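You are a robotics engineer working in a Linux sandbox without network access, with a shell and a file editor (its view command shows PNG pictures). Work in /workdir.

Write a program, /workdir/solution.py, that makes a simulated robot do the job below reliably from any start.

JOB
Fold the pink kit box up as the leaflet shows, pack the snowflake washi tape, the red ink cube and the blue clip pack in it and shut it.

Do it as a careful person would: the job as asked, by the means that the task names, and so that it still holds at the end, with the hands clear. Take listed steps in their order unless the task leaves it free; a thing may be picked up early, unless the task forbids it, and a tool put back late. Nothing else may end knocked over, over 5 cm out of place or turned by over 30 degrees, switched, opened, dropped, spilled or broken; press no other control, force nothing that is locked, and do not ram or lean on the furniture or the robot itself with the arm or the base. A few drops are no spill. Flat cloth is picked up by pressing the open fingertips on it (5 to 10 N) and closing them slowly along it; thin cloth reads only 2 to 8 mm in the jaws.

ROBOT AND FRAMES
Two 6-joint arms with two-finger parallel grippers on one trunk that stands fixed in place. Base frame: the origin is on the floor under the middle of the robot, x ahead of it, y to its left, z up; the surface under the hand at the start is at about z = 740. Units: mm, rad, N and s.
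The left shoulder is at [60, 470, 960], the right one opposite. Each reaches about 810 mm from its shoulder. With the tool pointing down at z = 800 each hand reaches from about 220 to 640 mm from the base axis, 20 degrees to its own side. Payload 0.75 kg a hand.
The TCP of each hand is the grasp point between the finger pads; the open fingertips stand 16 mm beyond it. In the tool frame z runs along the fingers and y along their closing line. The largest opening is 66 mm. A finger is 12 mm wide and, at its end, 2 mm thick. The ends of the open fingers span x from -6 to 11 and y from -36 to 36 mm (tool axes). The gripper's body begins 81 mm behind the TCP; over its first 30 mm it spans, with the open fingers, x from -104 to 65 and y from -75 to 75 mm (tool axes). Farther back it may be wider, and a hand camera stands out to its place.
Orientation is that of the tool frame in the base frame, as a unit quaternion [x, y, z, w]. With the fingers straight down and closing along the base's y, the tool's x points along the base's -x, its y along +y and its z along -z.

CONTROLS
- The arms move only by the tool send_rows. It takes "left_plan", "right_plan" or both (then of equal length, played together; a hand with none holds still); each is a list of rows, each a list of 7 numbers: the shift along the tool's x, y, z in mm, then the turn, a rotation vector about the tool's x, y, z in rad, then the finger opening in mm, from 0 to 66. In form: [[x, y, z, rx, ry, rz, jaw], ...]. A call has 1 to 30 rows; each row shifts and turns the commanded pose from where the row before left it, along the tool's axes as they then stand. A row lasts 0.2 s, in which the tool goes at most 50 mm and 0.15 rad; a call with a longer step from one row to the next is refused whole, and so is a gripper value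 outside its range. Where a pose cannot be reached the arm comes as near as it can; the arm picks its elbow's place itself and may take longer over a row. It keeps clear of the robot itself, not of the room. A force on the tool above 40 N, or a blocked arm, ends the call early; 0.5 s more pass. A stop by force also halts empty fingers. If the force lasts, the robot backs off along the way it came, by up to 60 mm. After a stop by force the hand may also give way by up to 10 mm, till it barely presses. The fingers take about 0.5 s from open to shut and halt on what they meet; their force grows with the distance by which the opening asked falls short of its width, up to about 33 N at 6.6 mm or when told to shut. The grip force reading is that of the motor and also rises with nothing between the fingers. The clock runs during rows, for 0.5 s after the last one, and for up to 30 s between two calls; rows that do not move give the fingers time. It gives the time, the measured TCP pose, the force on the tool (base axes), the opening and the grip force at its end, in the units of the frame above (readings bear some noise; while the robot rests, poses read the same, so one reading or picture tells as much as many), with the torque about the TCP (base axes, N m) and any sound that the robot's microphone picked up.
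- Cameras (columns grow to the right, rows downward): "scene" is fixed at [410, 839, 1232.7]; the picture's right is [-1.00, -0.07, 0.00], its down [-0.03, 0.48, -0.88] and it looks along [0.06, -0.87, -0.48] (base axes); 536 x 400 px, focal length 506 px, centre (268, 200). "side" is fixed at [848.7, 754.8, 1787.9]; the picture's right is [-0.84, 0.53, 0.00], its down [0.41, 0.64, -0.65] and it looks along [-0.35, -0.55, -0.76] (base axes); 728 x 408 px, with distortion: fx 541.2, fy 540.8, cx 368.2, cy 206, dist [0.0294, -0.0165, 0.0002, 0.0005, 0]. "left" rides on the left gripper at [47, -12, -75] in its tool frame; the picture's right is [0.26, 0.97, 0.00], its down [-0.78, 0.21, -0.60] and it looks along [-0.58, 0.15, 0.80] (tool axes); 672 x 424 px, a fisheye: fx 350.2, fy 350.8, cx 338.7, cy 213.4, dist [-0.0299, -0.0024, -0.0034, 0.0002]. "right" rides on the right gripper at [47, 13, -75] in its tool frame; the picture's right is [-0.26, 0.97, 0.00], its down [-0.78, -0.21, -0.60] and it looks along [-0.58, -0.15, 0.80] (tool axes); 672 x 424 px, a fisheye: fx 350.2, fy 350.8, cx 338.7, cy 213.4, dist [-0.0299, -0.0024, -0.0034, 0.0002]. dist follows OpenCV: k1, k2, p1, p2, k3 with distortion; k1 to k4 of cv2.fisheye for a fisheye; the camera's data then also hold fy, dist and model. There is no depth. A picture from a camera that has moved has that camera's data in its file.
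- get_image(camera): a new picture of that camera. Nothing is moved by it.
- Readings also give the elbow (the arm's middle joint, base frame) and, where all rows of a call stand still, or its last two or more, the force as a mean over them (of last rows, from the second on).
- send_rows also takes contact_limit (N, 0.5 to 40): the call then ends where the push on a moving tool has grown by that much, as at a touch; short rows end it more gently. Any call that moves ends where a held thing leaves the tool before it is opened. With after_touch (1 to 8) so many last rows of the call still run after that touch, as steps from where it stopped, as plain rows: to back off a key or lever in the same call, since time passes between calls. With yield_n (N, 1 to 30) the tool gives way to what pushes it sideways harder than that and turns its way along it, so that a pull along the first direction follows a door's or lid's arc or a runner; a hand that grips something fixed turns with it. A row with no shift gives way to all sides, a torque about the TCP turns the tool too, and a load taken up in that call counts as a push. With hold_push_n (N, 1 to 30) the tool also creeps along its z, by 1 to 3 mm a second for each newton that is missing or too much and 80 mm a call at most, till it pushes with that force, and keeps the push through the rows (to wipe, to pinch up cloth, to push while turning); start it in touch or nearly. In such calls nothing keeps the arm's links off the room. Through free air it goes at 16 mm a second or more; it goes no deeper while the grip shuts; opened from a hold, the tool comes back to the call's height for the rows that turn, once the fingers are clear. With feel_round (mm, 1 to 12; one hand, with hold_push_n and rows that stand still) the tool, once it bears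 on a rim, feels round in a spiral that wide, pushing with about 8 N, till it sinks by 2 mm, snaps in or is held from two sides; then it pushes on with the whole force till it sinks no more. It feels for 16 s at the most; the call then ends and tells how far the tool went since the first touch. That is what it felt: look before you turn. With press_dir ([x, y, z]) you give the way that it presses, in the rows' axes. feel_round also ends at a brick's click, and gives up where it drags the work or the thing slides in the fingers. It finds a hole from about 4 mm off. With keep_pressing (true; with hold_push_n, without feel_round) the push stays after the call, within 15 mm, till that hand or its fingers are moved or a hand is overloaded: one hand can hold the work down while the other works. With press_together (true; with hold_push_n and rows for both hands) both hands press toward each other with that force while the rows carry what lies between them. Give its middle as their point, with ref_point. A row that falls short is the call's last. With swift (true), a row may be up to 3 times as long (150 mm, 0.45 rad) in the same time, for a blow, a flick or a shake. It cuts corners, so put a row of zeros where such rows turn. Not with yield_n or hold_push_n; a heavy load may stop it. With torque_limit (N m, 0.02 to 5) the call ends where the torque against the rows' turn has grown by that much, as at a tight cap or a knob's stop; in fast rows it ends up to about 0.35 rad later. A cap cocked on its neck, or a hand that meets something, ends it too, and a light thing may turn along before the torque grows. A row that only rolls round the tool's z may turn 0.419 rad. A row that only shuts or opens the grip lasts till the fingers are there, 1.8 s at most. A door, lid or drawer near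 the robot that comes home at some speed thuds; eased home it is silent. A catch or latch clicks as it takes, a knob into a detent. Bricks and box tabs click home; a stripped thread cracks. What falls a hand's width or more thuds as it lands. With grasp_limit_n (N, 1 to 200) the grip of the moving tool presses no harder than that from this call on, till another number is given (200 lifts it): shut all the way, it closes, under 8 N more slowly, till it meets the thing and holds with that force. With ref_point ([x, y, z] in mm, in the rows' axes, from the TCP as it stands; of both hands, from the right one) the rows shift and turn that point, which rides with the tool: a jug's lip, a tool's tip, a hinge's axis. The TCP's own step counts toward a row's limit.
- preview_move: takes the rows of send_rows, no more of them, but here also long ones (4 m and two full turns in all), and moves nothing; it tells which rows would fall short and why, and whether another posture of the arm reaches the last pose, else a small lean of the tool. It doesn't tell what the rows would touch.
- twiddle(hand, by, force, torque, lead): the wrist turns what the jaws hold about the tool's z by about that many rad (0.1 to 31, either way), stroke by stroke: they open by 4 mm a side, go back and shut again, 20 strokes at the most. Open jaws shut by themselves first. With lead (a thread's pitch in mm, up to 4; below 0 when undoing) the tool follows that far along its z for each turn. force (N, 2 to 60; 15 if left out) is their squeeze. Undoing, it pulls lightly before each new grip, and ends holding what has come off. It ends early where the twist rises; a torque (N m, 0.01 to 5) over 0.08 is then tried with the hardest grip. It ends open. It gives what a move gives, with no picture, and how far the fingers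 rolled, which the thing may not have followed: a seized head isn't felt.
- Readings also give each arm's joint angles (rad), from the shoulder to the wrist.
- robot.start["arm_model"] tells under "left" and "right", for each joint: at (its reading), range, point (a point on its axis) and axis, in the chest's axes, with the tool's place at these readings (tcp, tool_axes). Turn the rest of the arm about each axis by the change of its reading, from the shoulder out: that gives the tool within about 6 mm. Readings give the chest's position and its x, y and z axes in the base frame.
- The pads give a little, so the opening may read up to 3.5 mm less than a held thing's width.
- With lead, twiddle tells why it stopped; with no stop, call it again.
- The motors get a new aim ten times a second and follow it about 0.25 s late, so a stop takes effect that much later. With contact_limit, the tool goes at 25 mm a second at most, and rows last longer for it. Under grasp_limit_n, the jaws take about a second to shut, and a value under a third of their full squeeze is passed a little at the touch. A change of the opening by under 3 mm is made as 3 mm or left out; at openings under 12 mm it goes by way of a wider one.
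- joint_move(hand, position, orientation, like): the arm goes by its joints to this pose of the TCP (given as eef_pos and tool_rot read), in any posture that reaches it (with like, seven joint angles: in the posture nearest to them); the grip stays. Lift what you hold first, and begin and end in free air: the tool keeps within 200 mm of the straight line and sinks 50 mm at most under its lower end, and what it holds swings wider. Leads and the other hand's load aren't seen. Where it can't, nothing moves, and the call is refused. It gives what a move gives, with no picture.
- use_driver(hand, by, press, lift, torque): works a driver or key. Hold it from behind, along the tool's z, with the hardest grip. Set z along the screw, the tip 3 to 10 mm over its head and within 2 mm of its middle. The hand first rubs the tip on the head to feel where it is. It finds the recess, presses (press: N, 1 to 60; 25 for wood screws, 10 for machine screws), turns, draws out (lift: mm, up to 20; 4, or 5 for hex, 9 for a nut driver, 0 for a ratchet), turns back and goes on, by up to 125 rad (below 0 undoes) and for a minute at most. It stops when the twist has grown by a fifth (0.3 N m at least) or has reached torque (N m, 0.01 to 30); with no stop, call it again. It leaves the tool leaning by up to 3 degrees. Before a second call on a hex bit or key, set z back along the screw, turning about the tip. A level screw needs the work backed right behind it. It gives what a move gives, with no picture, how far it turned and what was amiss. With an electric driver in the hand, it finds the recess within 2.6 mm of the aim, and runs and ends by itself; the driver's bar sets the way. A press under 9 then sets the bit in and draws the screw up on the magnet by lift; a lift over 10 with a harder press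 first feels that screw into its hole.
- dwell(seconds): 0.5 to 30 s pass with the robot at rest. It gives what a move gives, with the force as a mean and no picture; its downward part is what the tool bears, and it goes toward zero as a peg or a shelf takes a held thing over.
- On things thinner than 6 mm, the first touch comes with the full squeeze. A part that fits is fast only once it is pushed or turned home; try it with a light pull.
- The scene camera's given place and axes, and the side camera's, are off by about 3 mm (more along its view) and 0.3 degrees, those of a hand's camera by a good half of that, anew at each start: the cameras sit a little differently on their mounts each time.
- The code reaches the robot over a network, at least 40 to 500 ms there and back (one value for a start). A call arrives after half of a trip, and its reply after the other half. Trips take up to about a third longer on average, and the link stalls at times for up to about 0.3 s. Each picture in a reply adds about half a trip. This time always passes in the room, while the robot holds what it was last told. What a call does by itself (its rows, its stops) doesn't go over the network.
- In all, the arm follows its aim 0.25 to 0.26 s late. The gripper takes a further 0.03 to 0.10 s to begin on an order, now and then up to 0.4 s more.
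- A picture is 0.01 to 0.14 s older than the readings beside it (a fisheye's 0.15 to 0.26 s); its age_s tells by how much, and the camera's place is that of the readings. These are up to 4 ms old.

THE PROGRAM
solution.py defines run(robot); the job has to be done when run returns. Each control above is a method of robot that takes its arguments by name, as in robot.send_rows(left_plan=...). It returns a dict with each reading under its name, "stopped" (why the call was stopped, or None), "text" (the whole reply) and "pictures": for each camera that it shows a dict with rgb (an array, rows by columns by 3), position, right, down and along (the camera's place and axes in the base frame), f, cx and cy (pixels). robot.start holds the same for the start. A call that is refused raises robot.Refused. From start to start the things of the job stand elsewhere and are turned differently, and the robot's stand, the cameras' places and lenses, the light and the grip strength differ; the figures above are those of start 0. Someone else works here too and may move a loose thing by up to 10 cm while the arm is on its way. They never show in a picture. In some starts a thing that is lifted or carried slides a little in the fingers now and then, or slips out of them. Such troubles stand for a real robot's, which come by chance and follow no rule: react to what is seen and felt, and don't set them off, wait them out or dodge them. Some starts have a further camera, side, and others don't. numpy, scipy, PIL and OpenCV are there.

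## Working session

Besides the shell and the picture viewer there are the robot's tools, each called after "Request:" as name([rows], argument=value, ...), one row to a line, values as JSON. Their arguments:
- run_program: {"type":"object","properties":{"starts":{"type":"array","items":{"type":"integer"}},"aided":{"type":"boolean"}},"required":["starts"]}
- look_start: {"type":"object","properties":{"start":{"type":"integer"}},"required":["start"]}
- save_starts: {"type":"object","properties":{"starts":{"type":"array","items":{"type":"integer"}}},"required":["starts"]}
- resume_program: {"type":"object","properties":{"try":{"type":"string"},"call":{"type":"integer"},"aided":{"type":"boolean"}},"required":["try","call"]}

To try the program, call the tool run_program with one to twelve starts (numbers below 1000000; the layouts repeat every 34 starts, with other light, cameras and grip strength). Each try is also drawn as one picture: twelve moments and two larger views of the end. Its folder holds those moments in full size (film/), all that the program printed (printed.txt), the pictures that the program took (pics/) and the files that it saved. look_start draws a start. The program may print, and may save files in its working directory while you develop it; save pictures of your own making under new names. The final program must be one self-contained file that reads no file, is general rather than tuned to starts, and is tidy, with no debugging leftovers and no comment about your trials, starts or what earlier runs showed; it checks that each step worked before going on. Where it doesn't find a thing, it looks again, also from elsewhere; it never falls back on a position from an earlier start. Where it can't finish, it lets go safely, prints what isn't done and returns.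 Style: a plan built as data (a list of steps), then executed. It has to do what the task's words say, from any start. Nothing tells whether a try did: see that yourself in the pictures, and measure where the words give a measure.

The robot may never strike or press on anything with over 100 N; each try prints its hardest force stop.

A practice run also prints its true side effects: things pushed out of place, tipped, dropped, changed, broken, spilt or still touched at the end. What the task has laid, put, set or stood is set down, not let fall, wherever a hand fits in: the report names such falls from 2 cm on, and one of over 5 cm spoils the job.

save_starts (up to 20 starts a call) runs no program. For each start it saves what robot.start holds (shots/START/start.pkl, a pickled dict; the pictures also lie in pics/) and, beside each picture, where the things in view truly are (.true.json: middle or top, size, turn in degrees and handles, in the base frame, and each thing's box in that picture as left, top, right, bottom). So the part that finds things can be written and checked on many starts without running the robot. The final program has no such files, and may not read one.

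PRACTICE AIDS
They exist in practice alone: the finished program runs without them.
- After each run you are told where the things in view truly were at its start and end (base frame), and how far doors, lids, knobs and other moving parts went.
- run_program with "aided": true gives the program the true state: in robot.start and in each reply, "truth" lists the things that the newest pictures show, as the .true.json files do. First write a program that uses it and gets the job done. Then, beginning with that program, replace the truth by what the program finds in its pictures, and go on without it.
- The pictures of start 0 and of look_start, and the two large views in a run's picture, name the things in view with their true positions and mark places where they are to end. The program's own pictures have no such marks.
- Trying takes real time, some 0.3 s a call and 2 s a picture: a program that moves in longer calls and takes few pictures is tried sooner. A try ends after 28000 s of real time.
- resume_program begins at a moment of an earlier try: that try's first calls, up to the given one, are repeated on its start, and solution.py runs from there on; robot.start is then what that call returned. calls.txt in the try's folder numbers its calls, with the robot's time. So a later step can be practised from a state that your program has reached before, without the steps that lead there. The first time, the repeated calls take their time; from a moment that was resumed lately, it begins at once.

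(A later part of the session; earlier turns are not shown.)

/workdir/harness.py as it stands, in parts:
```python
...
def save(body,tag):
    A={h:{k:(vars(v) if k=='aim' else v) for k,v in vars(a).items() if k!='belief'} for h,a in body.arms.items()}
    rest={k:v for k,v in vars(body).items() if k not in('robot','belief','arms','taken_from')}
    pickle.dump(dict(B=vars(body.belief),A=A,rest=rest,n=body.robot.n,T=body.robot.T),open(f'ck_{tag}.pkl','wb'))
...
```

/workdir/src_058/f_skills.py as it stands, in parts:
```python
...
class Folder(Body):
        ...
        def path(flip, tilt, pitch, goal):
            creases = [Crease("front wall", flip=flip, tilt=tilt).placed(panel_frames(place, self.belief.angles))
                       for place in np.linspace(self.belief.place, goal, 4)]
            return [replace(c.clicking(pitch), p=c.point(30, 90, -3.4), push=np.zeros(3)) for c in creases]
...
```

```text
truly, parts that move: pink kit box left side turns from 90 (shut) to 0 (open) degrees: -0 at the start, -0 to 142.7 on the way, 89.3 at the end; pink kit box left back ear turns from 90 (shut) to 0 (open) degrees: 0 at the start, -18.2 to 145.6 on the way, 89.4 at the end; pink kit box back wall turns from 90 (shut) to 0 (open) degrees: -0 at the start, -2.2 to 90.6 on the way, 87.3 at the end; pink kit box front wall turns from 90 (shut) to 0 (open) degrees: -0 at the start, -1.1 to 91.2 on the way, 89.4 at the end; pink kit box left front ear turns from 90 (shut) to 0 (open) degrees: -0 at the start, -18.2 to 146 on the way, 89.6 at the end; pink kit box wall top turns from 90 (shut) to 0 (open) degrees: -0 at the start, -1.1 to 90 on the way, 89.6 at the end; pink kit box right side turns from 90 (shut) to 0 (open) degrees: -0 at the start, -0 to 137 on the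 way, 89.3 at the end; pink kit box inner wall turns from 90 (shut) to 0 (open) degrees: 0 at the start, -0.5 to 108.8 on the way, 89.6 at the end
The box is folded, packed and shut.

start 117: the program ran to its end; ended at 1411 s after 586 calls; force stops 0; side effects: none; picture: runs/058_start117/film.png
truly, at the start (base frame, mm): pink kit box middle [510.0, 272.0, 741.0], turned -18.0 degrees; snowflake washi tape middle [485.0, -106.0, 757.0], turned -44.0 degrees; pink kit box inside top [511.0, 274.0, 743.0], turned -18.0 degrees; red ink cube middle [420.0, -151.0, 757.0], turned 124.0 degrees; blue clip pack middle [345.0, -174.0, 757.0], turned 110.0 degrees; pink kit box left front ear middle [387.0, 216.0, 741.0], turned to -0.0 degrees (shut 90.0, open 0.0); pink kit box front wall middle [482.0, 187.0, 741.0], turned to -0.0 degrees (shut 90.0, open 0.0); pink kit box wall top middle [474.0, 161.0, 741.0], turned to -0.0 degrees (shut 90.0, open 0.0); pink kit box inner wall middle [466.0, 136.0, 741.0], turned to 0.0 degrees (shut 90.0, open 0.0); pink kit box left side middle [415.0, 304.0, 741.0], turned to -0.0 degrees (shut 90.0, open 0.0); goods board middle [417.0, -144.0, 744.0], turned 116.0 degrees; pink kit box right front ear middle [577.0, 153.0, 741.0], turned to -0.0 degrees (shut 90.0, open 0.0); pink kit box left back ear middle [443.0, 389.0, 741.0], turned to 0.0 degrees (shut 90.0, open 0.0); pink kit box back wall middle [539.0, 358.0, 741.0], turned to -0.0 degrees (shut 90.0, open 0.0); pink kit box right side middle [606.0, 241.0, 741.0], turned to -0.0 degrees (shut 90.0, open 0.0); pink kit box right back ear middle [633.0, 327.0, 741.0], turned to 0.0 degrees (shut 90.0, open 0.0)
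truly, at the end (base frame, mm): pink kit box middle [343.0, 52.0, 741.0], turned 0.0 degrees; snowflake washi tape middle [310.0, 52.0, 752.0], turned -38.0 degrees; pink kit box inside top [343.0, 53.0, 743.0], turned 0.0 degrees; blue clip pack middle [370.0, 39.0, 752.0], turned -179.0 degrees; pink kit box back wall middle [342.0, 119.0, 765.0], turned to 87.5 degrees (shut 90.0, open 0.0); pink kit box left back ear middle [292.0, 115.0, 765.0], turned to 89.4 degrees (shut 90.0, open 0.0); pink kit box right back ear middle [393.0, 115.0, 765.0], turned to 89.4 degrees (shut 90.0, open 0.0); goods board middle [413.0, -140.0, 744.0], turned 123.0 degrees; pink kit box lid middle [343.0, 59.0, 786.0], turned to 94.8 degrees (shut 90.0, open 0.0); pink kit box left lid wing middle [271.0, 56.0, 768.0], turned to 89.9 degrees (shut 90.0, open 0.0); pink kit box left side middle [266.0, 51.0, 765.0], turned to 89.6 degrees (shut 90.0, open 0.0); pink kit box right lid wing middle [414.0, 57.0, 768.0], turned to 90.7 degrees (shut 90.0, open 0.0); pink kit box right side middle [419.0, 52.0, 765.0], turned to 89.6 degrees (shut 90.0, open 0.0); pink kit box wall top middle [343.0, -12.0, 788.0], turned to 91.6 degrees (shut 90.0, open 0.0)
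truly, parts that move: pink kit box left front ear turns from 90 (shut) to 0 (open) degrees: -0 at the start, -21 to 146.4 on the way, 89.6 at the end; pink kit box front wall turns from 90 (shut) to 0 (open) degrees: -0 at the start, -4.3 to 90.6 on the way, 89.4 at the end; pink kit box wall top turns from 90 (shut) to 0 (open) degrees: -0 at the start, -1 to 96.5 on the way, 91.6 at the end; pink kit box inner wall turns from 90 (shut) to 0 (open) degrees: 0 at the start, -0.6 to 107.6 on the way, 87.6 at the end; pink kit box left side turns from 90 (shut) to 0 (open) degrees: -0 at the start, -0 to 143.6 on the way, 89.6 at the end; pink kit box right front ear turns from 90 (shut) to 0 (open) degrees: -0 at the start, -7.3 to 146.2 on the way, 89.6 at the end; pink kit box left back ear turns from 90 (shut) to 0 (open) degrees: 0 at the start, -21 to 145.9 on the way, 89.4 at the end; pink kit box back wall turns from 90 (shut) to 0 (open) degrees: -0 at the start, -3.5 to 90.6 on the way, 87.5 at the end
The box is folded, packed and shut.

start 118: the program ran to its end; ended at 1347 s after 594 calls; force stops 0; side effects: none; picture: runs/058_start118/film.png
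truly, at the start (base frame, mm): pink kit box middle [392.0, 213.0, 741.0], turned -63.0 degrees; snowflake washi tape middle [287.0, -100.0, 757.0], turned 107.0 degrees; pink kit box inside top [394.0, 214.0, 743.0], turned -63.0 degrees; red ink cube middle [366.0, -90.0, 757.0], turned -85.0 degrees; blue clip pack middle [443.0, -106.0, 757.0], turned -99.0 degrees; goods board middle [365.0, -98.0, 744.0], turned -93.0 degrees; pink kit box right front ear middle [355.0, 82.0, 741.0], turned to -0.0 degrees (shut 90.0, open 0.0); pink kit box front wall middle [312.0, 172.0, 741.0], turned to -0.0 degrees (shut 90.0, open 0.0); pink kit box left side middle [347.0, 302.0, 741.0], turned to -0.0 degrees (shut 90.0, open 0.0); pink kit box left front ear middle [265.0, 260.0, 741.0], turned to -0.0 degrees (shut 90.0, open 0.0); pink kit box wall top middle [288.0, 160.0, 741.0], turned to -0.0 degrees (shut 90.0, open 0.0); pink kit box inner wall middle [264.0, 148.0, 741.0], turned to 0.0 degrees (shut 90.0, open 0.0); pink kit box back wall middle [473.0, 254.0, 741.0], turned to -0.0 degrees (shut 90.0, open 0.0); pink kit box right side middle [438.0, 124.0, 741.0], turned to -0.0 degrees (shut 90.0, open 0.0); pink kit box left back ear middle [427.0, 343.0, 741.0], turned to 0.0 degrees (shut 90.0, open 0.0); pink kit box right back ear middle [518.0, 165.0, 741.0], turned to 0.0 degrees (shut 90.0, open 0.0)
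truly, at the end (base frame, mm): pink kit box middle [343.0, 50.0, 741.0], turned 1.0 degrees; snowflake washi tape middle [314.0, 51.0, 752.0], turned 97.0 degrees; pink kit box inside top [343.0, 52.0, 743.0], turned 1.0 degrees; red ink cube middle [369.0, 80.0, 752.0], turned -90.0 degrees; blue clip pack middle [373.0, 39.0, 752.0], turned -175.0 degrees; pink kit box back wall middle [342.0, 118.0, 765.0], turned to 87.2 degrees (shut 90.0, open 0.0); pink kit box left back ear middle [292.0, 113.0, 765.0], turned to 89.4 degrees (shut 90.0, open 0.0); pink kit box right back ear middle [393.0, 114.0, 765.0], turned to 89.4 degrees (shut 90.0, open 0.0); goods board middle [360.0, -103.0, 744.0], turned -103.0 degrees; pink kit box lid middle [343.0, 58.0, 790.0], turned to 91.3 degrees (shut 90.0, open 0.0); pink kit box left lid wing middle [271.0, 53.0, 773.0], turned to 90.0 degrees (shut 90.0, open 0.0); pink kit box left side middle [266.0, 49.0, 765.0], turned to 89.1 degrees (shut 90.0, open 0.0); pink kit box right lid wing middle [415.0, 55.0, 773.0], turned to 89.7 degrees (shut 90.0, open 0.0); pink kit box right side middle [420.0, 51.0, 765.0], turned to 89.1 degrees (shut 90.0, open 0.0); pink kit box wall top middle [344.0, -13.0, 789.0], turned to 85.9 degrees (shut 90.0, open 0.0)
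truly, parts that move: pink kit box right front ear turns from 90 (shut) to 0 (open) degrees: -0 at the start, -3.5 to 146.1 on the way, 89.6 at the end; pink kit box front wall turns from 90 (shut) to 0 (open) degrees: -0 at the start, -2.3 to 91.5 on the way, 89.4 at the end; pink kit box left side turns from 90 (shut) to 0 (open) degrees: -0 at the start, -0 to 142.4 on the way, 89.1 at the end; pink kit box left front ear turns from 90 (shut) to 0 (open) degrees: -0 at the start, -17.6 to 146 on the way, 89.6 at the end; pink kit box wall top turns from 90 (shut) to 0 (open) degrees: -0 at the start, -1.1 to 88 on the way, 85.9 at the end; pink kit box inner wall turns from 90 (shut) to 0 (open) degrees: 0 at the start, -0.5 to 105.6 on the way, 93.2 at the end; pink kit box back wall turns from 90 (shut) to 0 (open) degrees: -0 at the start, -2.5 to 90.6 on the way, 87.2 at the end; pink kit box right side turns from 90 (shut) to 0 (open) degrees: -0 at the start, -0 to 136.2 on the way, 89.1 at the end
The box is folded, packed and shut.

start 119: the program ran to its end; ended at 1549 s after 730 calls; force stops 0; side effects: none; picture: runs/058_start119/film.png
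truly, at the start (base frame, mm): pink kit box middle [330.0, 228.0, 741.0], turned -70.0 degrees; snowflake washi tape middle [356.0, -4.0, 757.0], turned 12.0 degrees; pink kit box inside top [332.0, 229.0, 743.0], turned -70.0 degrees; red ink cube middle [358.0, -83.0, 757.0], turned -180.0 degrees; blue clip pack middle [336.0, -159.0, 757.0], turned 166.0 degrees; goods board middle [350.0, -82.0, 744.0], turned 172.0 degrees; pink kit box back wall middle [415.0, 258.0, 741.0], turned to -0.0 degrees (shut 90.0, open 0.0); pink kit box lid middle [495.0, 287.0, 741.0], turned to -0.0 degrees (shut 90.0, open 0.0); pink kit box left back ear middle [381.0, 352.0, 741.0], turned to 0.0 degrees (shut 90.0, open 0.0); pink kit box left lid wing middle [468.0, 372.0, 741.0], turned to 0.0 degrees (shut 90.0, open 0.0); pink kit box right back ear middle [448.0, 164.0, 741.0], turned to 0.0 degrees (shut 90.0, open 0.0); pink kit box right lid wing middle [528.0, 203.0, 741.0], turned to 0.0 degrees (shut 90.0, open 0.0); pink kit box lid flap middle [571.0, 314.0, 741.0], turned to 0.0 degrees (shut 90.0, open 0.0); pink kit box left side middle [297.0, 323.0, 741.0], turned to -0.0 degrees (shut 90.0, open 0.0); pink kit box right side middle [364.0, 134.0, 741.0], turned to -0.0 degrees (shut 90.0, open 0.0); pink kit box right front ear middle [277.0, 103.0, 741.0], turned to -0.0 degrees (shut 90.0, open 0.0)
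truly, at the end (base frame, mm): pink kit box middle [347.0, 137.0, 741.0], turned 1.0 degrees; snowflake washi tape middle [313.0, 135.0, 752.0], turned 18.0 degrees; pink kit box inside top [347.0, 138.0, 743.0], turned 1.0 degrees; red ink cube middle [368.0, 167.0, 752.0], turned -178.0 degrees; blue clip pack middle [372.0, 124.0, 752.0], turned -179.0 degrees; pink kit box back wall middle [346.0, 204.0, 765.0], turned to 87.3 degrees (shut 90.0, open 0.0); pink kit box left back ear middle [295.0, 199.0, 765.0], turned to 89.4 degrees (shut 90.0, open 0.0); pink kit box right back ear middle [396.0, 201.0, 765.0], turned to 89.4 degrees (shut 90.0, open 0.0); pink kit box lid middle [347.0, 144.0, 788.0], turned to 93.1 degrees (shut 90.0, open 0.0); pink kit box left lid wing middle [275.0, 139.0, 770.0], turned to 90.9 degrees (shut 90.0, open 0.0); pink kit box left side middle [270.0, 135.0, 765.0], turned to 89.4 degrees (shut 90.0, open 0.0); pink kit box right lid wing middle [419.0, 143.0, 770.0], turned to 91.2 degrees (shut 90.0, open 0.0); pink kit box right side middle [424.0, 138.0, 765.0], turned to 89.4 degrees (shut 90.0, open 0.0); pink kit box wall top middle [348.0, 73.0, 788.0], turned to 91.0 degrees (shut 90.0, open 0.0); pink kit box lid flap middle [348.0, 81.0, 769.0], turned to 86.5 degrees (shut 90.0, open 0.0); pink kit box inner wall middle [348.0, 77.0, 765.0], turned to 88.1 degrees (shut 90.0, open 0.0)
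truly, parts that move: pink kit box back wall turns from 90 (shut) to 0 (open) degrees: -0 at the start, -3.1 to 90.6 on the way, 87.3 at the end; pink kit box lid turns from 90 (shut) to 0 (open) degrees: -0 at the start, -0 to 93.1 on the way, 93.1 at the end; pink kit box left back ear turns from 90 (shut) to 0 (open) degrees: 0 at the start, -20.1 to 145.3 on the way, 89.4 at the end; pink kit box left lid wing turns from 90 (shut) to 0 (open) degrees: 0 at the start, 0 to 155.2 on the way, 90.9 at the end; pink kit box right back ear turns from 90 (shut) to 0 (open) degrees: 0 at the start, -8.9 to 145.8 on the way, 89.4 at the end; pink kit box right lid wing turns from 90 (shut) to 0 (open) degrees: 0 at the start, 0 to 155.6 on the way, 91.2 at the end; pink kit box lid flap turns from 90 (shut) to 0 (open) degrees: 0 at the start, -15.7 to 124.4 on the way, 86.5 at the end; pink kit box left side turns from 90 (shut) to 0 (open) degrees: -0 at the start, -0 to 143.3 on the way, 89.4 at the end
The box is folded, packed and shut.

start 120: the program ran to its end; ended at 1293 s after 591 calls; force stops 0; side effects: none; picture: runs/058_start120/film.png
truly, at the start (base frame, mm): pink kit box middle [441.0, 251.0, 741.0], turned -63.0 degrees; snowflake washi tape middle [460.0, -159.0, 757.0], turned -98.0 degrees; pink kit box inside top [443.0, 252.0, 743.0], turned -63.0 degrees; red ink cube middle [385.0, -133.0, 757.0], turned 70.0 degrees; blue clip pack middle [322.0, -86.0, 757.0], turned 56.0 degrees; goods board middle [389.0, -126.0, 744.0], turned 62.0 degrees; pink kit box front wall middle [361.0, 210.0, 741.0], turned to -0.0 degrees (shut 90.0, open 0.0); pink kit box left front ear middle [313.0, 299.0, 741.0], turned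 to -0.0 degrees (shut 90.0, open 0.0); pink kit box left side middle [396.0, 341.0, 741.0], turned to -0.0 degrees (shut 90.0, open 0.0); pink kit box wall top middle [337.0, 198.0, 741.0], turned to -0.0 degrees (shut 90.0, open 0.0); pink kit box inner wall middle [313.0, 186.0, 741.0], turned to 0.0 degrees (shut 90.0, open 0.0); pink kit box back wall middle [521.0, 293.0, 741.0], turned to -0.0 degrees (shut 90.0, open 0.0); pink kit box right front ear middle [404.0, 120.0, 741.0], turned to -0.0 degrees (shut 90.0, open 0.0); pink kit box left back ear middle [476.0, 381.0, 741.0], turned to 0.0 degrees (shut 90.0, open 0.0); pink kit box right side middle [487.0, 162.0, 741.0], turned to -0.0 degrees (shut 90.0, open 0.0); pink kit box right back ear middle [566.0, 203.0, 741.0], turned to 0.0 degrees (shut 90.0, open 0.0)
truly, at the end (base frame, mm): pink kit box middle [343.0, 74.0, 741.0], turned 1.0 degrees; snowflake washi tape middle [311.0, 75.0, 752.0], turned -98.0 degrees; pink kit box inside top [343.0, 76.0, 743.0], turned 1.0 degrees; red ink cube middle [365.0, 110.0, 752.0], turned 91.0 degrees; blue clip pack middle [371.0, 63.0, 752.0], turned 1.0 degrees; pink kit box back wall middle [342.0, 142.0, 765.0], turned to 87.3 degrees (shut 90.0, open 0.0); pink kit box left back ear middle [292.0, 137.0, 765.0], turned to 89.4 degrees (shut 90.0, open 0.0); pink kit box right back ear middle [392.0, 139.0, 765.0], turned to 89.4 degrees (shut 90.0, open 0.0); pink kit box lid middle [343.0, 82.0, 789.0], turned to 92.2 degrees (shut 90.0, open 0.0); goods board middle [384.0, -124.0, 744.0], turned 63.0 degrees; pink kit box left lid wing middle [271.0, 78.0, 772.0], turned to 90.8 degrees (shut 90.0, open 0.0); pink kit box left side middle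 [266.0, 73.0, 765.0], turned to 89.3 degrees (shut 90.0, open 0.0); pink kit box right lid wing middle [415.0, 80.0, 772.0], turned to 90.8 degrees (shut 90.0, open 0.0); pink kit box right side middle [420.0, 76.0, 765.0], turned to 89.3 degrees (shut 90.0, open 0.0); pink kit box wall top middle [344.0, 11.0, 789.0], turned to 89.8 degrees (shut 90.0, open 0.0); pink kit box lid flap middle [344.0, 19.0, 771.0], turned to 87.3 degrees (shut 90.0, open 0.0)
truly, parts that move: pink kit box front wall turns from 90 (shut) to 0 (open) degrees: -0 at the start, -2 to 91.2 on the way, 89.4 at the end; pink kit box left front ear turns from 90 (shut) to 0 (open) degrees: -0 at the start, -14.8 to 145.4 on the way, 89.6 at the end; pink kit box left side turns from 90 (shut) to 0 (open) degrees: -0 at the start, -0 to 141.6 on the way, 89.3 at the end; pink kit box wall top turns from 90 (shut) to 0 (open) degrees: -0 at the start, -1 to 93.1 on the way, 89.8 at the end; pink kit box inner wall turns from 90 (shut) to 0 (open) degrees: 0 at the start, -0.5 to 110 on the way, 89.3 at the end; pink kit box back wall turns from 90 (shut) to 0 (open) degrees: -0 at the start, -3.3 to 90.6 on the way, 87.3 at the end; pink kit box right front ear turns from 90 (shut) to 0 (open) degrees: -0 at the start, -6.9 to 145.2 on the way, 89.6 at the end; pink kit box left back ear turns from 90 (shut) to 0 (open) degrees: 0 at the start, -14.8 to 146.5 on the way, 89.4 at the end
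The box is folded, packed and shut.

start 121: the program ran to its end; ended at 1306 s after 612 calls; force stops 0; side effects: none; picture: runs/058_start121/film.png
truly, at the start (base frame, mm): pink kit box middle [411.0, 219.0, 741.0], turned 7.0 degrees; snowflake washi tape middle [485.0, -61.0, 757.0], turned -85.0 degrees; pink kit box inside top [410.0, 220.0, 743.0], turned 7.0 degrees; red ink cube middle [407.0, -53.0, 757.0], turned 83.0 degrees; blue clip pack middle [335.0, -21.0, 757.0], turned 69.0 degrees; pink kit box back wall middle [400.0, 308.0, 741.0], turned to -0.0 degrees (shut 90.0, open 0.0); pink kit box lid middle [389.0, 392.0, 741.0], turned to -0.0 degrees (shut 90.0, open 0.0); pink kit box left back ear middle [301.0, 295.0, 741.0], turned to 0.0 degrees (shut 90.0, open 0.0); pink kit box left lid wing middle [300.0, 384.0, 741.0], turned to 0.0 degrees (shut 90.0, open 0.0); pink kit box right back ear middle [499.0, 320.0, 741.0], turned to 0.0 degrees (shut 90.0, open 0.0); pink kit box right lid wing middle [478.0, 406.0, 741.0], turned to 0.0 degrees (shut 90.0, open 0.0); pink kit box left side middle [311.0, 206.0, 741.0], turned to -0.0 degrees (shut 90.0, open 0.0); pink kit box right side middle [510.0, 231.0, 741.0], turned to -0.0 degrees (shut 90.0, open 0.0); pink kit box lid flap middle [379.0, 472.0, 741.0], turned to 0.0 degrees (shut 90.0, open 0.0); pink kit box front wall middle [422.0, 129.0, 741.0], turned to -0.0 degrees (shut 90.0, open 0.0); pink kit box left front ear middle [323.0, 115.0, 741.0], turned to -0.0 degrees (shut 90.0, open 0.0)
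truly, at the end (base frame, mm): pink kit box middle [338.0, 134.0, 741.0], turned 1.0 degrees; snowflake washi tape middle [305.0, 134.0, 752.0], turned -95.0 degrees; pink kit box inside top [338.0, 136.0, 743.0], turned 1.0 degrees; red ink cube middle [360.0, 167.0, 752.0], turned 90.0 degrees; blue clip pack middle [369.0, 122.0, 752.0], turned -1.0 degrees; pink kit box back wall middle [337.0, 202.0, 765.0], turned to 87.4 degrees (shut 90.0, open 0.0); pink kit box left back ear middle [287.0, 197.0, 765.0], turned to 89.4 degrees (shut 90.0, open 0.0); pink kit box right back ear middle [388.0, 198.0, 765.0], turned to 89.4 degrees (shut 90.0, open 0.0); pink kit box lid middle [338.0, 141.0, 788.0], turned to 93.5 degrees (shut 90.0, open 0.0); pink kit box left lid wing middle [266.0, 138.0, 770.0], turned to 89.8 degrees (shut 90.0, open 0.0); pink kit box left side middle [261.0, 133.0, 765.0], turned to 89.5 degrees (shut 90.0, open 0.0); pink kit box right lid wing middle [410.0, 139.0, 770.0], turned to 91.0 degrees (shut 90.0, open 0.0); pink kit box right side middle [415.0, 135.0, 765.0], turned to 89.5 degrees (shut 90.0, open 0.0); pink kit box wall top middle [339.0, 70.0, 789.0], turned to 88.9 degrees (shut 90.0, open 0.0); pink kit box lid flap middle [339.0, 79.0, 768.0], turned to 86.1 degrees (shut 90.0, open 0.0); pink kit box inner wall middle [339.0, 74.0, 765.0], turned to 90.2 degrees (shut 90.0, open 0.0)
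truly, parts that move: pink kit box back wall turns from 90 (shut) to 0 (open) degrees: -0 at the start, -4.1 to 90.6 on the way, 87.4 at the end; pink kit box lid turns from 90 (shut) to 0 (open) degrees: -0 at the start, -0 to 93.5 on the way, 93.5 at the end; pink kit box left back ear turns from 90 (shut) to 0 (open) degrees: 0 at the start, -19 to 145.5 on the way, 89.4 at the end; pink kit box left lid wing turns from 90 (shut) to 0 (open) degrees: 0 at the start, 0 to 154.5 on the way, 89.8 at the end; pink kit box right back ear turns from 90 (shut) to 0 (open) degrees: 0 at the start, -8.2 to 146.1 on the way, 89.4 at the end; pink kit box right lid wing turns from 90 (shut) to 0 (open) degrees: 0 at the start, 0 to 156.4 on the way, 91 at the end; pink kit box left side turns from 90 (shut) to 0 (open) degrees: -0 at the start, -0 to 143 on the way, 89.5 at the end; pink kit box right side turns from 90 (shut) to 0 (open) degrees: -0 at the start, -0 to 138.5 on the way, 89.5 at the end
The box is folded, packed and shut.

start 122: the program ran to its end; ended at 1410 s after 630 calls; force stops 0; side effects: none; picture: runs/058_start122/film.png
truly, at the start (base frame, mm): pink kit box middle [377.0, 192.0, 741.0], turned -84.0 degrees; snowflake washi tape middle [358.0, -37.0, 757.0], turned 10.0 degrees; pink kit box inside top [379.0, 192.0, 743.0], turned -84.0 degrees; red ink cube middle [357.0, -117.0, 757.0], turned 178.0 degrees; blue clip pack middle [332.0, -191.0, 757.0], turned 164.0 degrees; goods board middle [350.0, -115.0, 744.0], turned 170.0 degrees; pink kit box right front ear middle [297.0, 82.0, 741.0], turned to -0.0 degrees (shut 90.0, open 0.0); pink kit box front wall middle [288.0, 182.0, 741.0], turned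 to -0.0 degrees (shut 90.0, open 0.0); pink kit box right side middle [388.0, 92.0, 741.0], turned to -0.0 degrees (shut 90.0, open 0.0); pink kit box wall top middle [261.0, 179.0, 741.0], turned to -0.0 degrees (shut 90.0, open 0.0); pink kit box inner wall middle [235.0, 176.0, 741.0], turned to 0.0 degrees (shut 90.0, open 0.0); pink kit box right back ear middle [478.0, 102.0, 741.0], turned to 0.0 degrees (shut 90.0, open 0.0); pink kit box back wall middle [467.0, 202.0, 741.0], turned to -0.0 degrees (shut 90.0, open 0.0); pink kit box left front ear middle [274.0, 281.0, 741.0], turned to -0.0 degrees (shut 90.0, open 0.0); pink kit box left side middle [366.0, 291.0, 741.0], turned to -0.0 degrees (shut 90.0, open 0.0); pink kit box left back ear middle [455.0, 301.0, 741.0], turned to 0.0 degrees (shut 90.0, open 0.0)
truly, at the end (base frame, mm): pink kit box middle [337.0, 106.0, 741.0], turned 1.0 degrees; snowflake washi tape middle [304.0, 108.0, 752.0], turned 15.0 degrees; pink kit box inside top [337.0, 108.0, 743.0], turned 1.0 degrees; red ink cube middle [359.0, 133.0, 752.0], turned -176.0 degrees; blue clip pack middle [368.0, 93.0, 752.0], turned -178.0 degrees; pink kit box back wall middle [335.0, 174.0, 765.0], turned to 87.2 degrees (shut 90.0, open 0.0); pink kit box left back ear middle [285.0, 168.0, 765.0], turned to 89.4 degrees (shut 90.0, open 0.0); pink kit box right back ear middle [386.0, 171.0, 765.0], turned to 89.4 degrees (shut 90.0, open 0.0); pink kit box lid middle [337.0, 113.0, 789.0], turned to 91.8 degrees (shut 90.0, open 0.0); goods board middle [346.0, -136.0, 744.0], turned 173.0 degrees; pink kit box left lid wing middle [265.0, 108.0, 772.0], turned to 90.6 degrees (shut 90.0, open 0.0); pink kit box left side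 middle [260.0, 104.0, 765.0], turned to 89.5 degrees (shut 90.0, open 0.0); pink kit box right lid wing middle [409.0, 112.0, 772.0], turned to 90.7 degrees (shut 90.0, open 0.0); pink kit box right side middle [414.0, 108.0, 765.0], turned to 89.5 degrees (shut 90.0, open 0.0); pink kit box wall top middle [339.0, 43.0, 788.0], turned to 92.3 degrees (shut 90.0, open 0.0); pink kit box lid flap middle [338.0, 51.0, 771.0], turned to 87.6 degrees (shut 90.0, open 0.0)
truly, parts that move: pink kit box right front ear turns from 90 (shut) to 0 (open) degrees: -0 at the start, -9.2 to 145.9 on the way, 89.6 at the end; pink kit box front wall turns from 90 (shut) to 0 (open) degrees: -0 at the start, -2 to 91.2 on the way, 89.4 at the end; pink kit box right side turns from 90 (shut) to 0 (open) degrees: -0 at the start, -0 to 138.9 on the way, 89.5 at the end; pink kit box wall top turns from 90 (shut) to 0 (open) degrees: -0 at the start, -1.1 to 97.4 on the way, 92.3 at the end; pink kit box inner wall turns from 90 (shut) to 0 (open) degrees: 0 at the start, -0.8 to 109.6 on the way, 86.9 at the end; pink kit box right back ear turns from 90 (shut) to 0 (open) degrees: 0 at the start, -9.2 to 145.6 on the way, 89.4 at the end; pink kit box back wall turns from 90 (shut) to 0 (open) degrees: -0 at the start, -2.5 to 90.6 on the way, 87.2 at the end; pink kit box left front ear turns from 90 (shut) to 0 (open) degrees: -0 at the start, -16.7 to 146 on the way, 89.6 at the end
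The box is folded, packed and shut.
```

View /workdir/runs/058_start115/film.png

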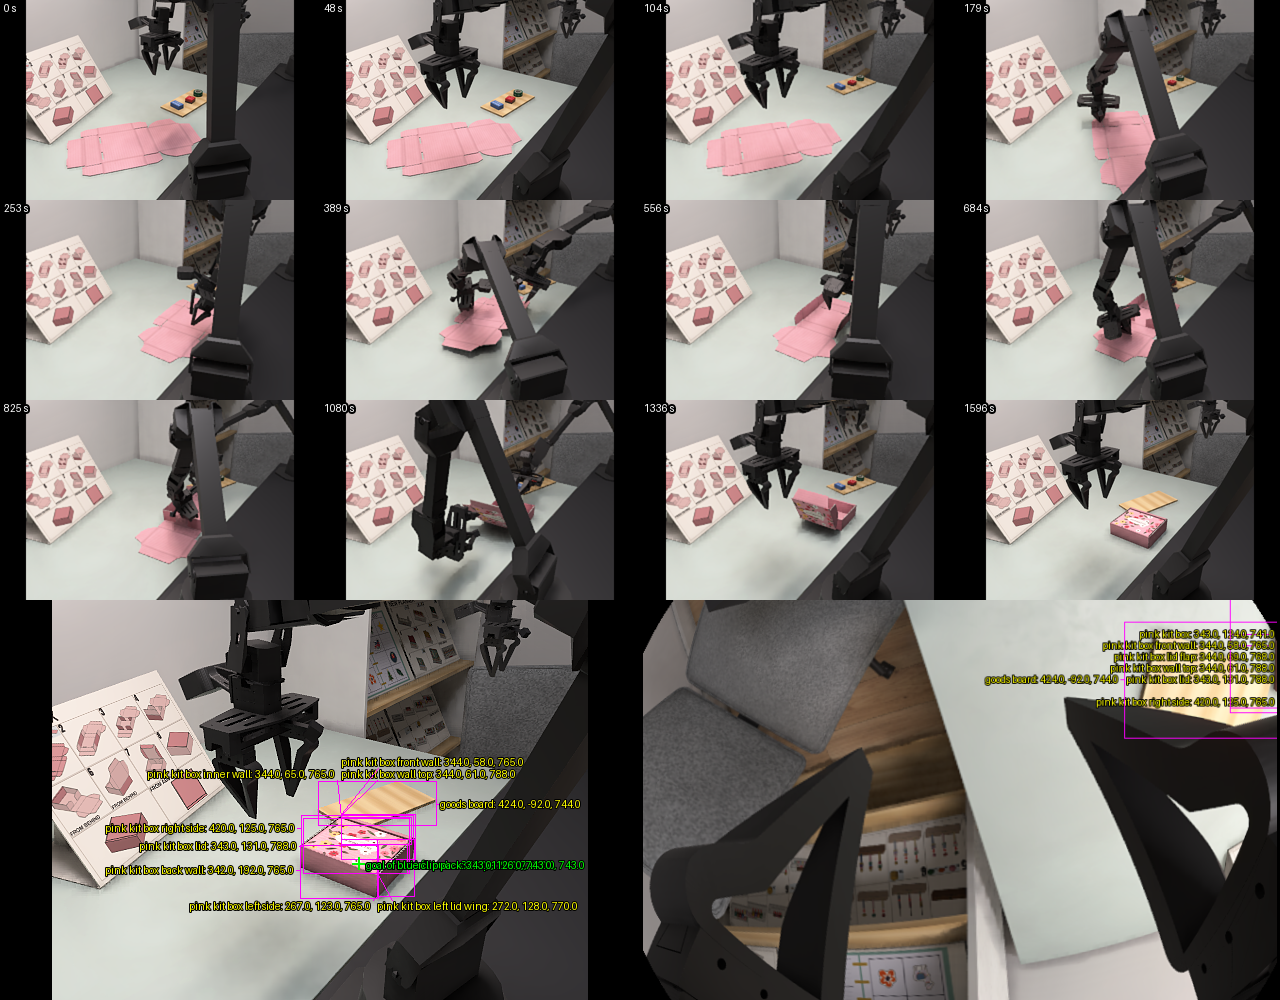

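```bash
cd /workdir; ls runs/058_start115 runs/058_start115/film; ls runs/058_start115/pics | tail -30
```

```text
runs/058_start115:
calls.txt
film
film.png
pics
printed.txt
solution.py

runs/058_start115/film:
00_0s.png
01_48s.png
02_104s.png
03_179s.png
04_253s.png
05_389s.png
06_556s.png
07_684s.png
08_825s.png
09_1080s.png
10_1336s.png
11_1596s.png
635_right.json
635_right.png
638_right.json
638_right.png
644_right.json
644_right.png
650_right.json
650_right.png
652_right.json
652_right.png
658_right.json
658_right.png
661_left.json
661_left.png
666_left.json
666_left.png
693_right.json
693_right.png
699_right.json
699_right.png
702_right.json
702_right.png
704_right.json
704_right.png
716_right.json
716_right.png
718_right.json
718_right.png
727_right.json
727_right.png
```

```bash
cd /workdir && python - <<'P'
from PIL import Image, ImageDraw
import glob,os
rows=[]
for s in (113,115,117):
    fs=sorted(glob.glob(f'runs/058_start{s}/pics/*_right.png'))
    rows.append(fs[-14:-4])
W,H=268,170
im=Image.new('RGB',(W*5,H*6))
for r,fs in enumerate(rows):
    for i,f in enumerate(fs):
        t=Image.open(f).convert('RGB').resize((W,H));ImageDraw.Draw(t).text((2,2),f.split('/')[1][-3:]+' '+os.path.basename(f),fill=(255,255,0))
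        im.paste(t,((i%5)*W,(2*r+i//5)*H))
im.save('v/chk058.png')
P
```

```text
(no output)
```

View /workdir/v/chk058.png

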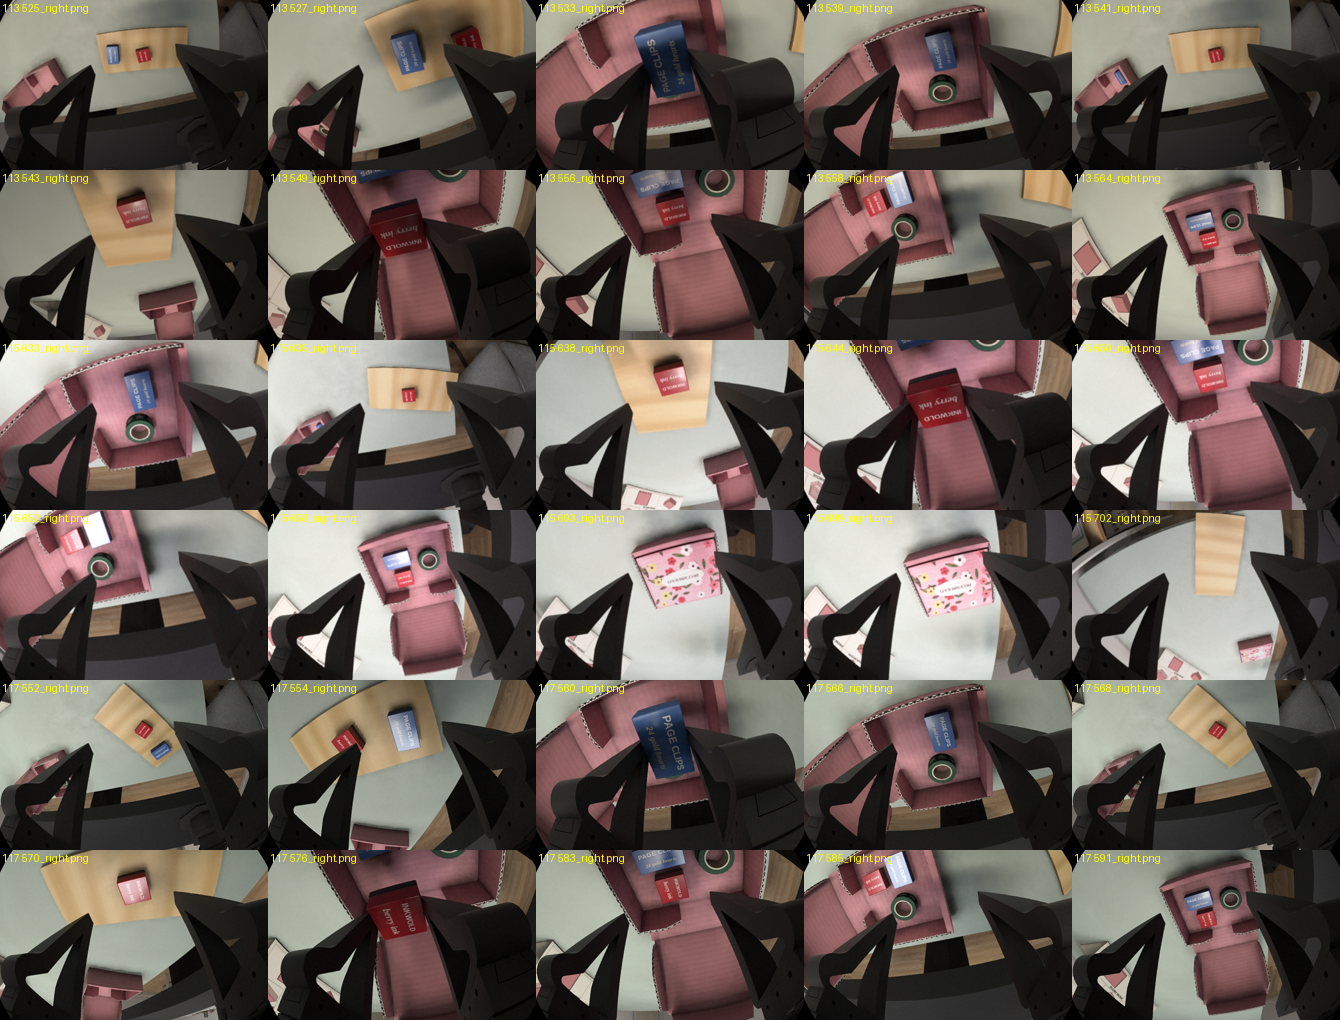

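```bash
cd /workdir && grep -n "GOODS\|slot" src/*.py; grep -n -B3 -A48 "^class Thing" src/*.py
```

```text
src/b_box.py:143:GOODS = list(SLOTS)
src/f_skills.py:177:        places = {**self.things, **{name: self.slot(name) for name in self.packed}}
src/f_skills.py:179:                 for name, place in places.items() if name in GOODS and name not in but
src/f_skills.py:183:    def slot(self, name):
src/g_pack.py:28:        return [name for name in GOODS if name in self.things and self.floor_under(self.things[name]) > TABLE + CARD]
src/g_pack.py:52:        for other in GOODS if seen and name == BOARD else ():
src/g_pack.py:77:        for name in GOODS:
src/g_pack.py:166:        return self.gripping(self.slot(name) + [0, 0, (flip - 1) * np.pi / 2], TABLE + CARD, tilt, width + 7)
src/g_pack.py:247:        """Moves a good to its slot in the box and looks that it lies clear of where the wings and the flap will go."""
src/g_pack.py:261:        self.things[name] = self.slot(name)
src/g_pack.py:264:            raise Trouble(f"the {name} does not lie in its slot")
src/h_plan.py:58:    *[Step(f"pack the {name}", Worker.pack, (name,), FAR, tries=8) for name in GOODS],
src/b_box.py-114-# ---------------------------------------------------------------- The goods and their board
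src/b_box.py-115-
src/b_box.py-116-@dataclass
src/b_box.py:117:class Thing:
src/b_box.py-118-    """An upright block or roll, known by its pixels' log ratios of red and of blue to green."""
src/b_box.py-119-    size: tuple
src/b_box.py-120-    tint: Callable
src/b_box.py-121-    round: bool = False
src/b_box.py-122-
src/b_box.py-123-    def outline(self, place, z):
src/b_box.py-124-        angles = np.arange(0, 360, 20)
src/b_box.py-125-        corners = np.c_[cos(angles), sin(angles)] if self.round else np.array([(1, 1), (-1, 1), (-1, -1), (1, -1)])
src/b_box.py-126-        return np.insert(corners * self.size[:2] / 2, 2, 0, 1) @ rz(place[2]).T + [*place[:2], z]
src/b_box.py-127-
src/b_box.py-128-    def margin(self, place, points):
src/b_box.py-129-        """How far points lie within the outline; below 0 outside it."""
src/b_box.py-130-        local = (np.asarray(points)[..., :2] - place[:2]) @ rz(place[2])[:2, :2]
src/b_box.py-131-        return (np.array(self.size[:2]) / 2 - abs(local)).min(-1)
src/b_box.py-132-
src/b_box.py-133-
src/b_box.py-134-BOARD = "board"
src/b_box.py-135-THINGS = {
src/b_box.py-136-    BOARD: Thing((120, 240, 8), lambda red, blue: (blue < -0.09) & (red > -0.06) & (red < 0.35) & (red - blue > 0.12)),
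src/b_box.py-137-    "washi tape": Thing((42, 42, 19), lambda red, blue: (red < -0.14) & (red + blue < -0.3), round=True),
src/b_box.py-138-    "ink cube": Thing((34, 34, 19), lambda red, blue: red > 0.68),
src/b_box.py-139-    "clip pack": Thing((30, 50, 19), lambda red, blue: (blue - red > 0.27) & (blue > 0.14) & (red < 0.0)),
src/b_box.py-140-}
src/b_box.py-141-# Where the goods go in the box, and the direction in which the fingers close on them there.
src/b_box.py-142-SLOTS = {"washi tape": (-34, 2, 90), "clip pack": (26, -13, 90), "ink cube": (24, 29, 0)}
src/b_box.py-143-GOODS = list(SLOTS)
```

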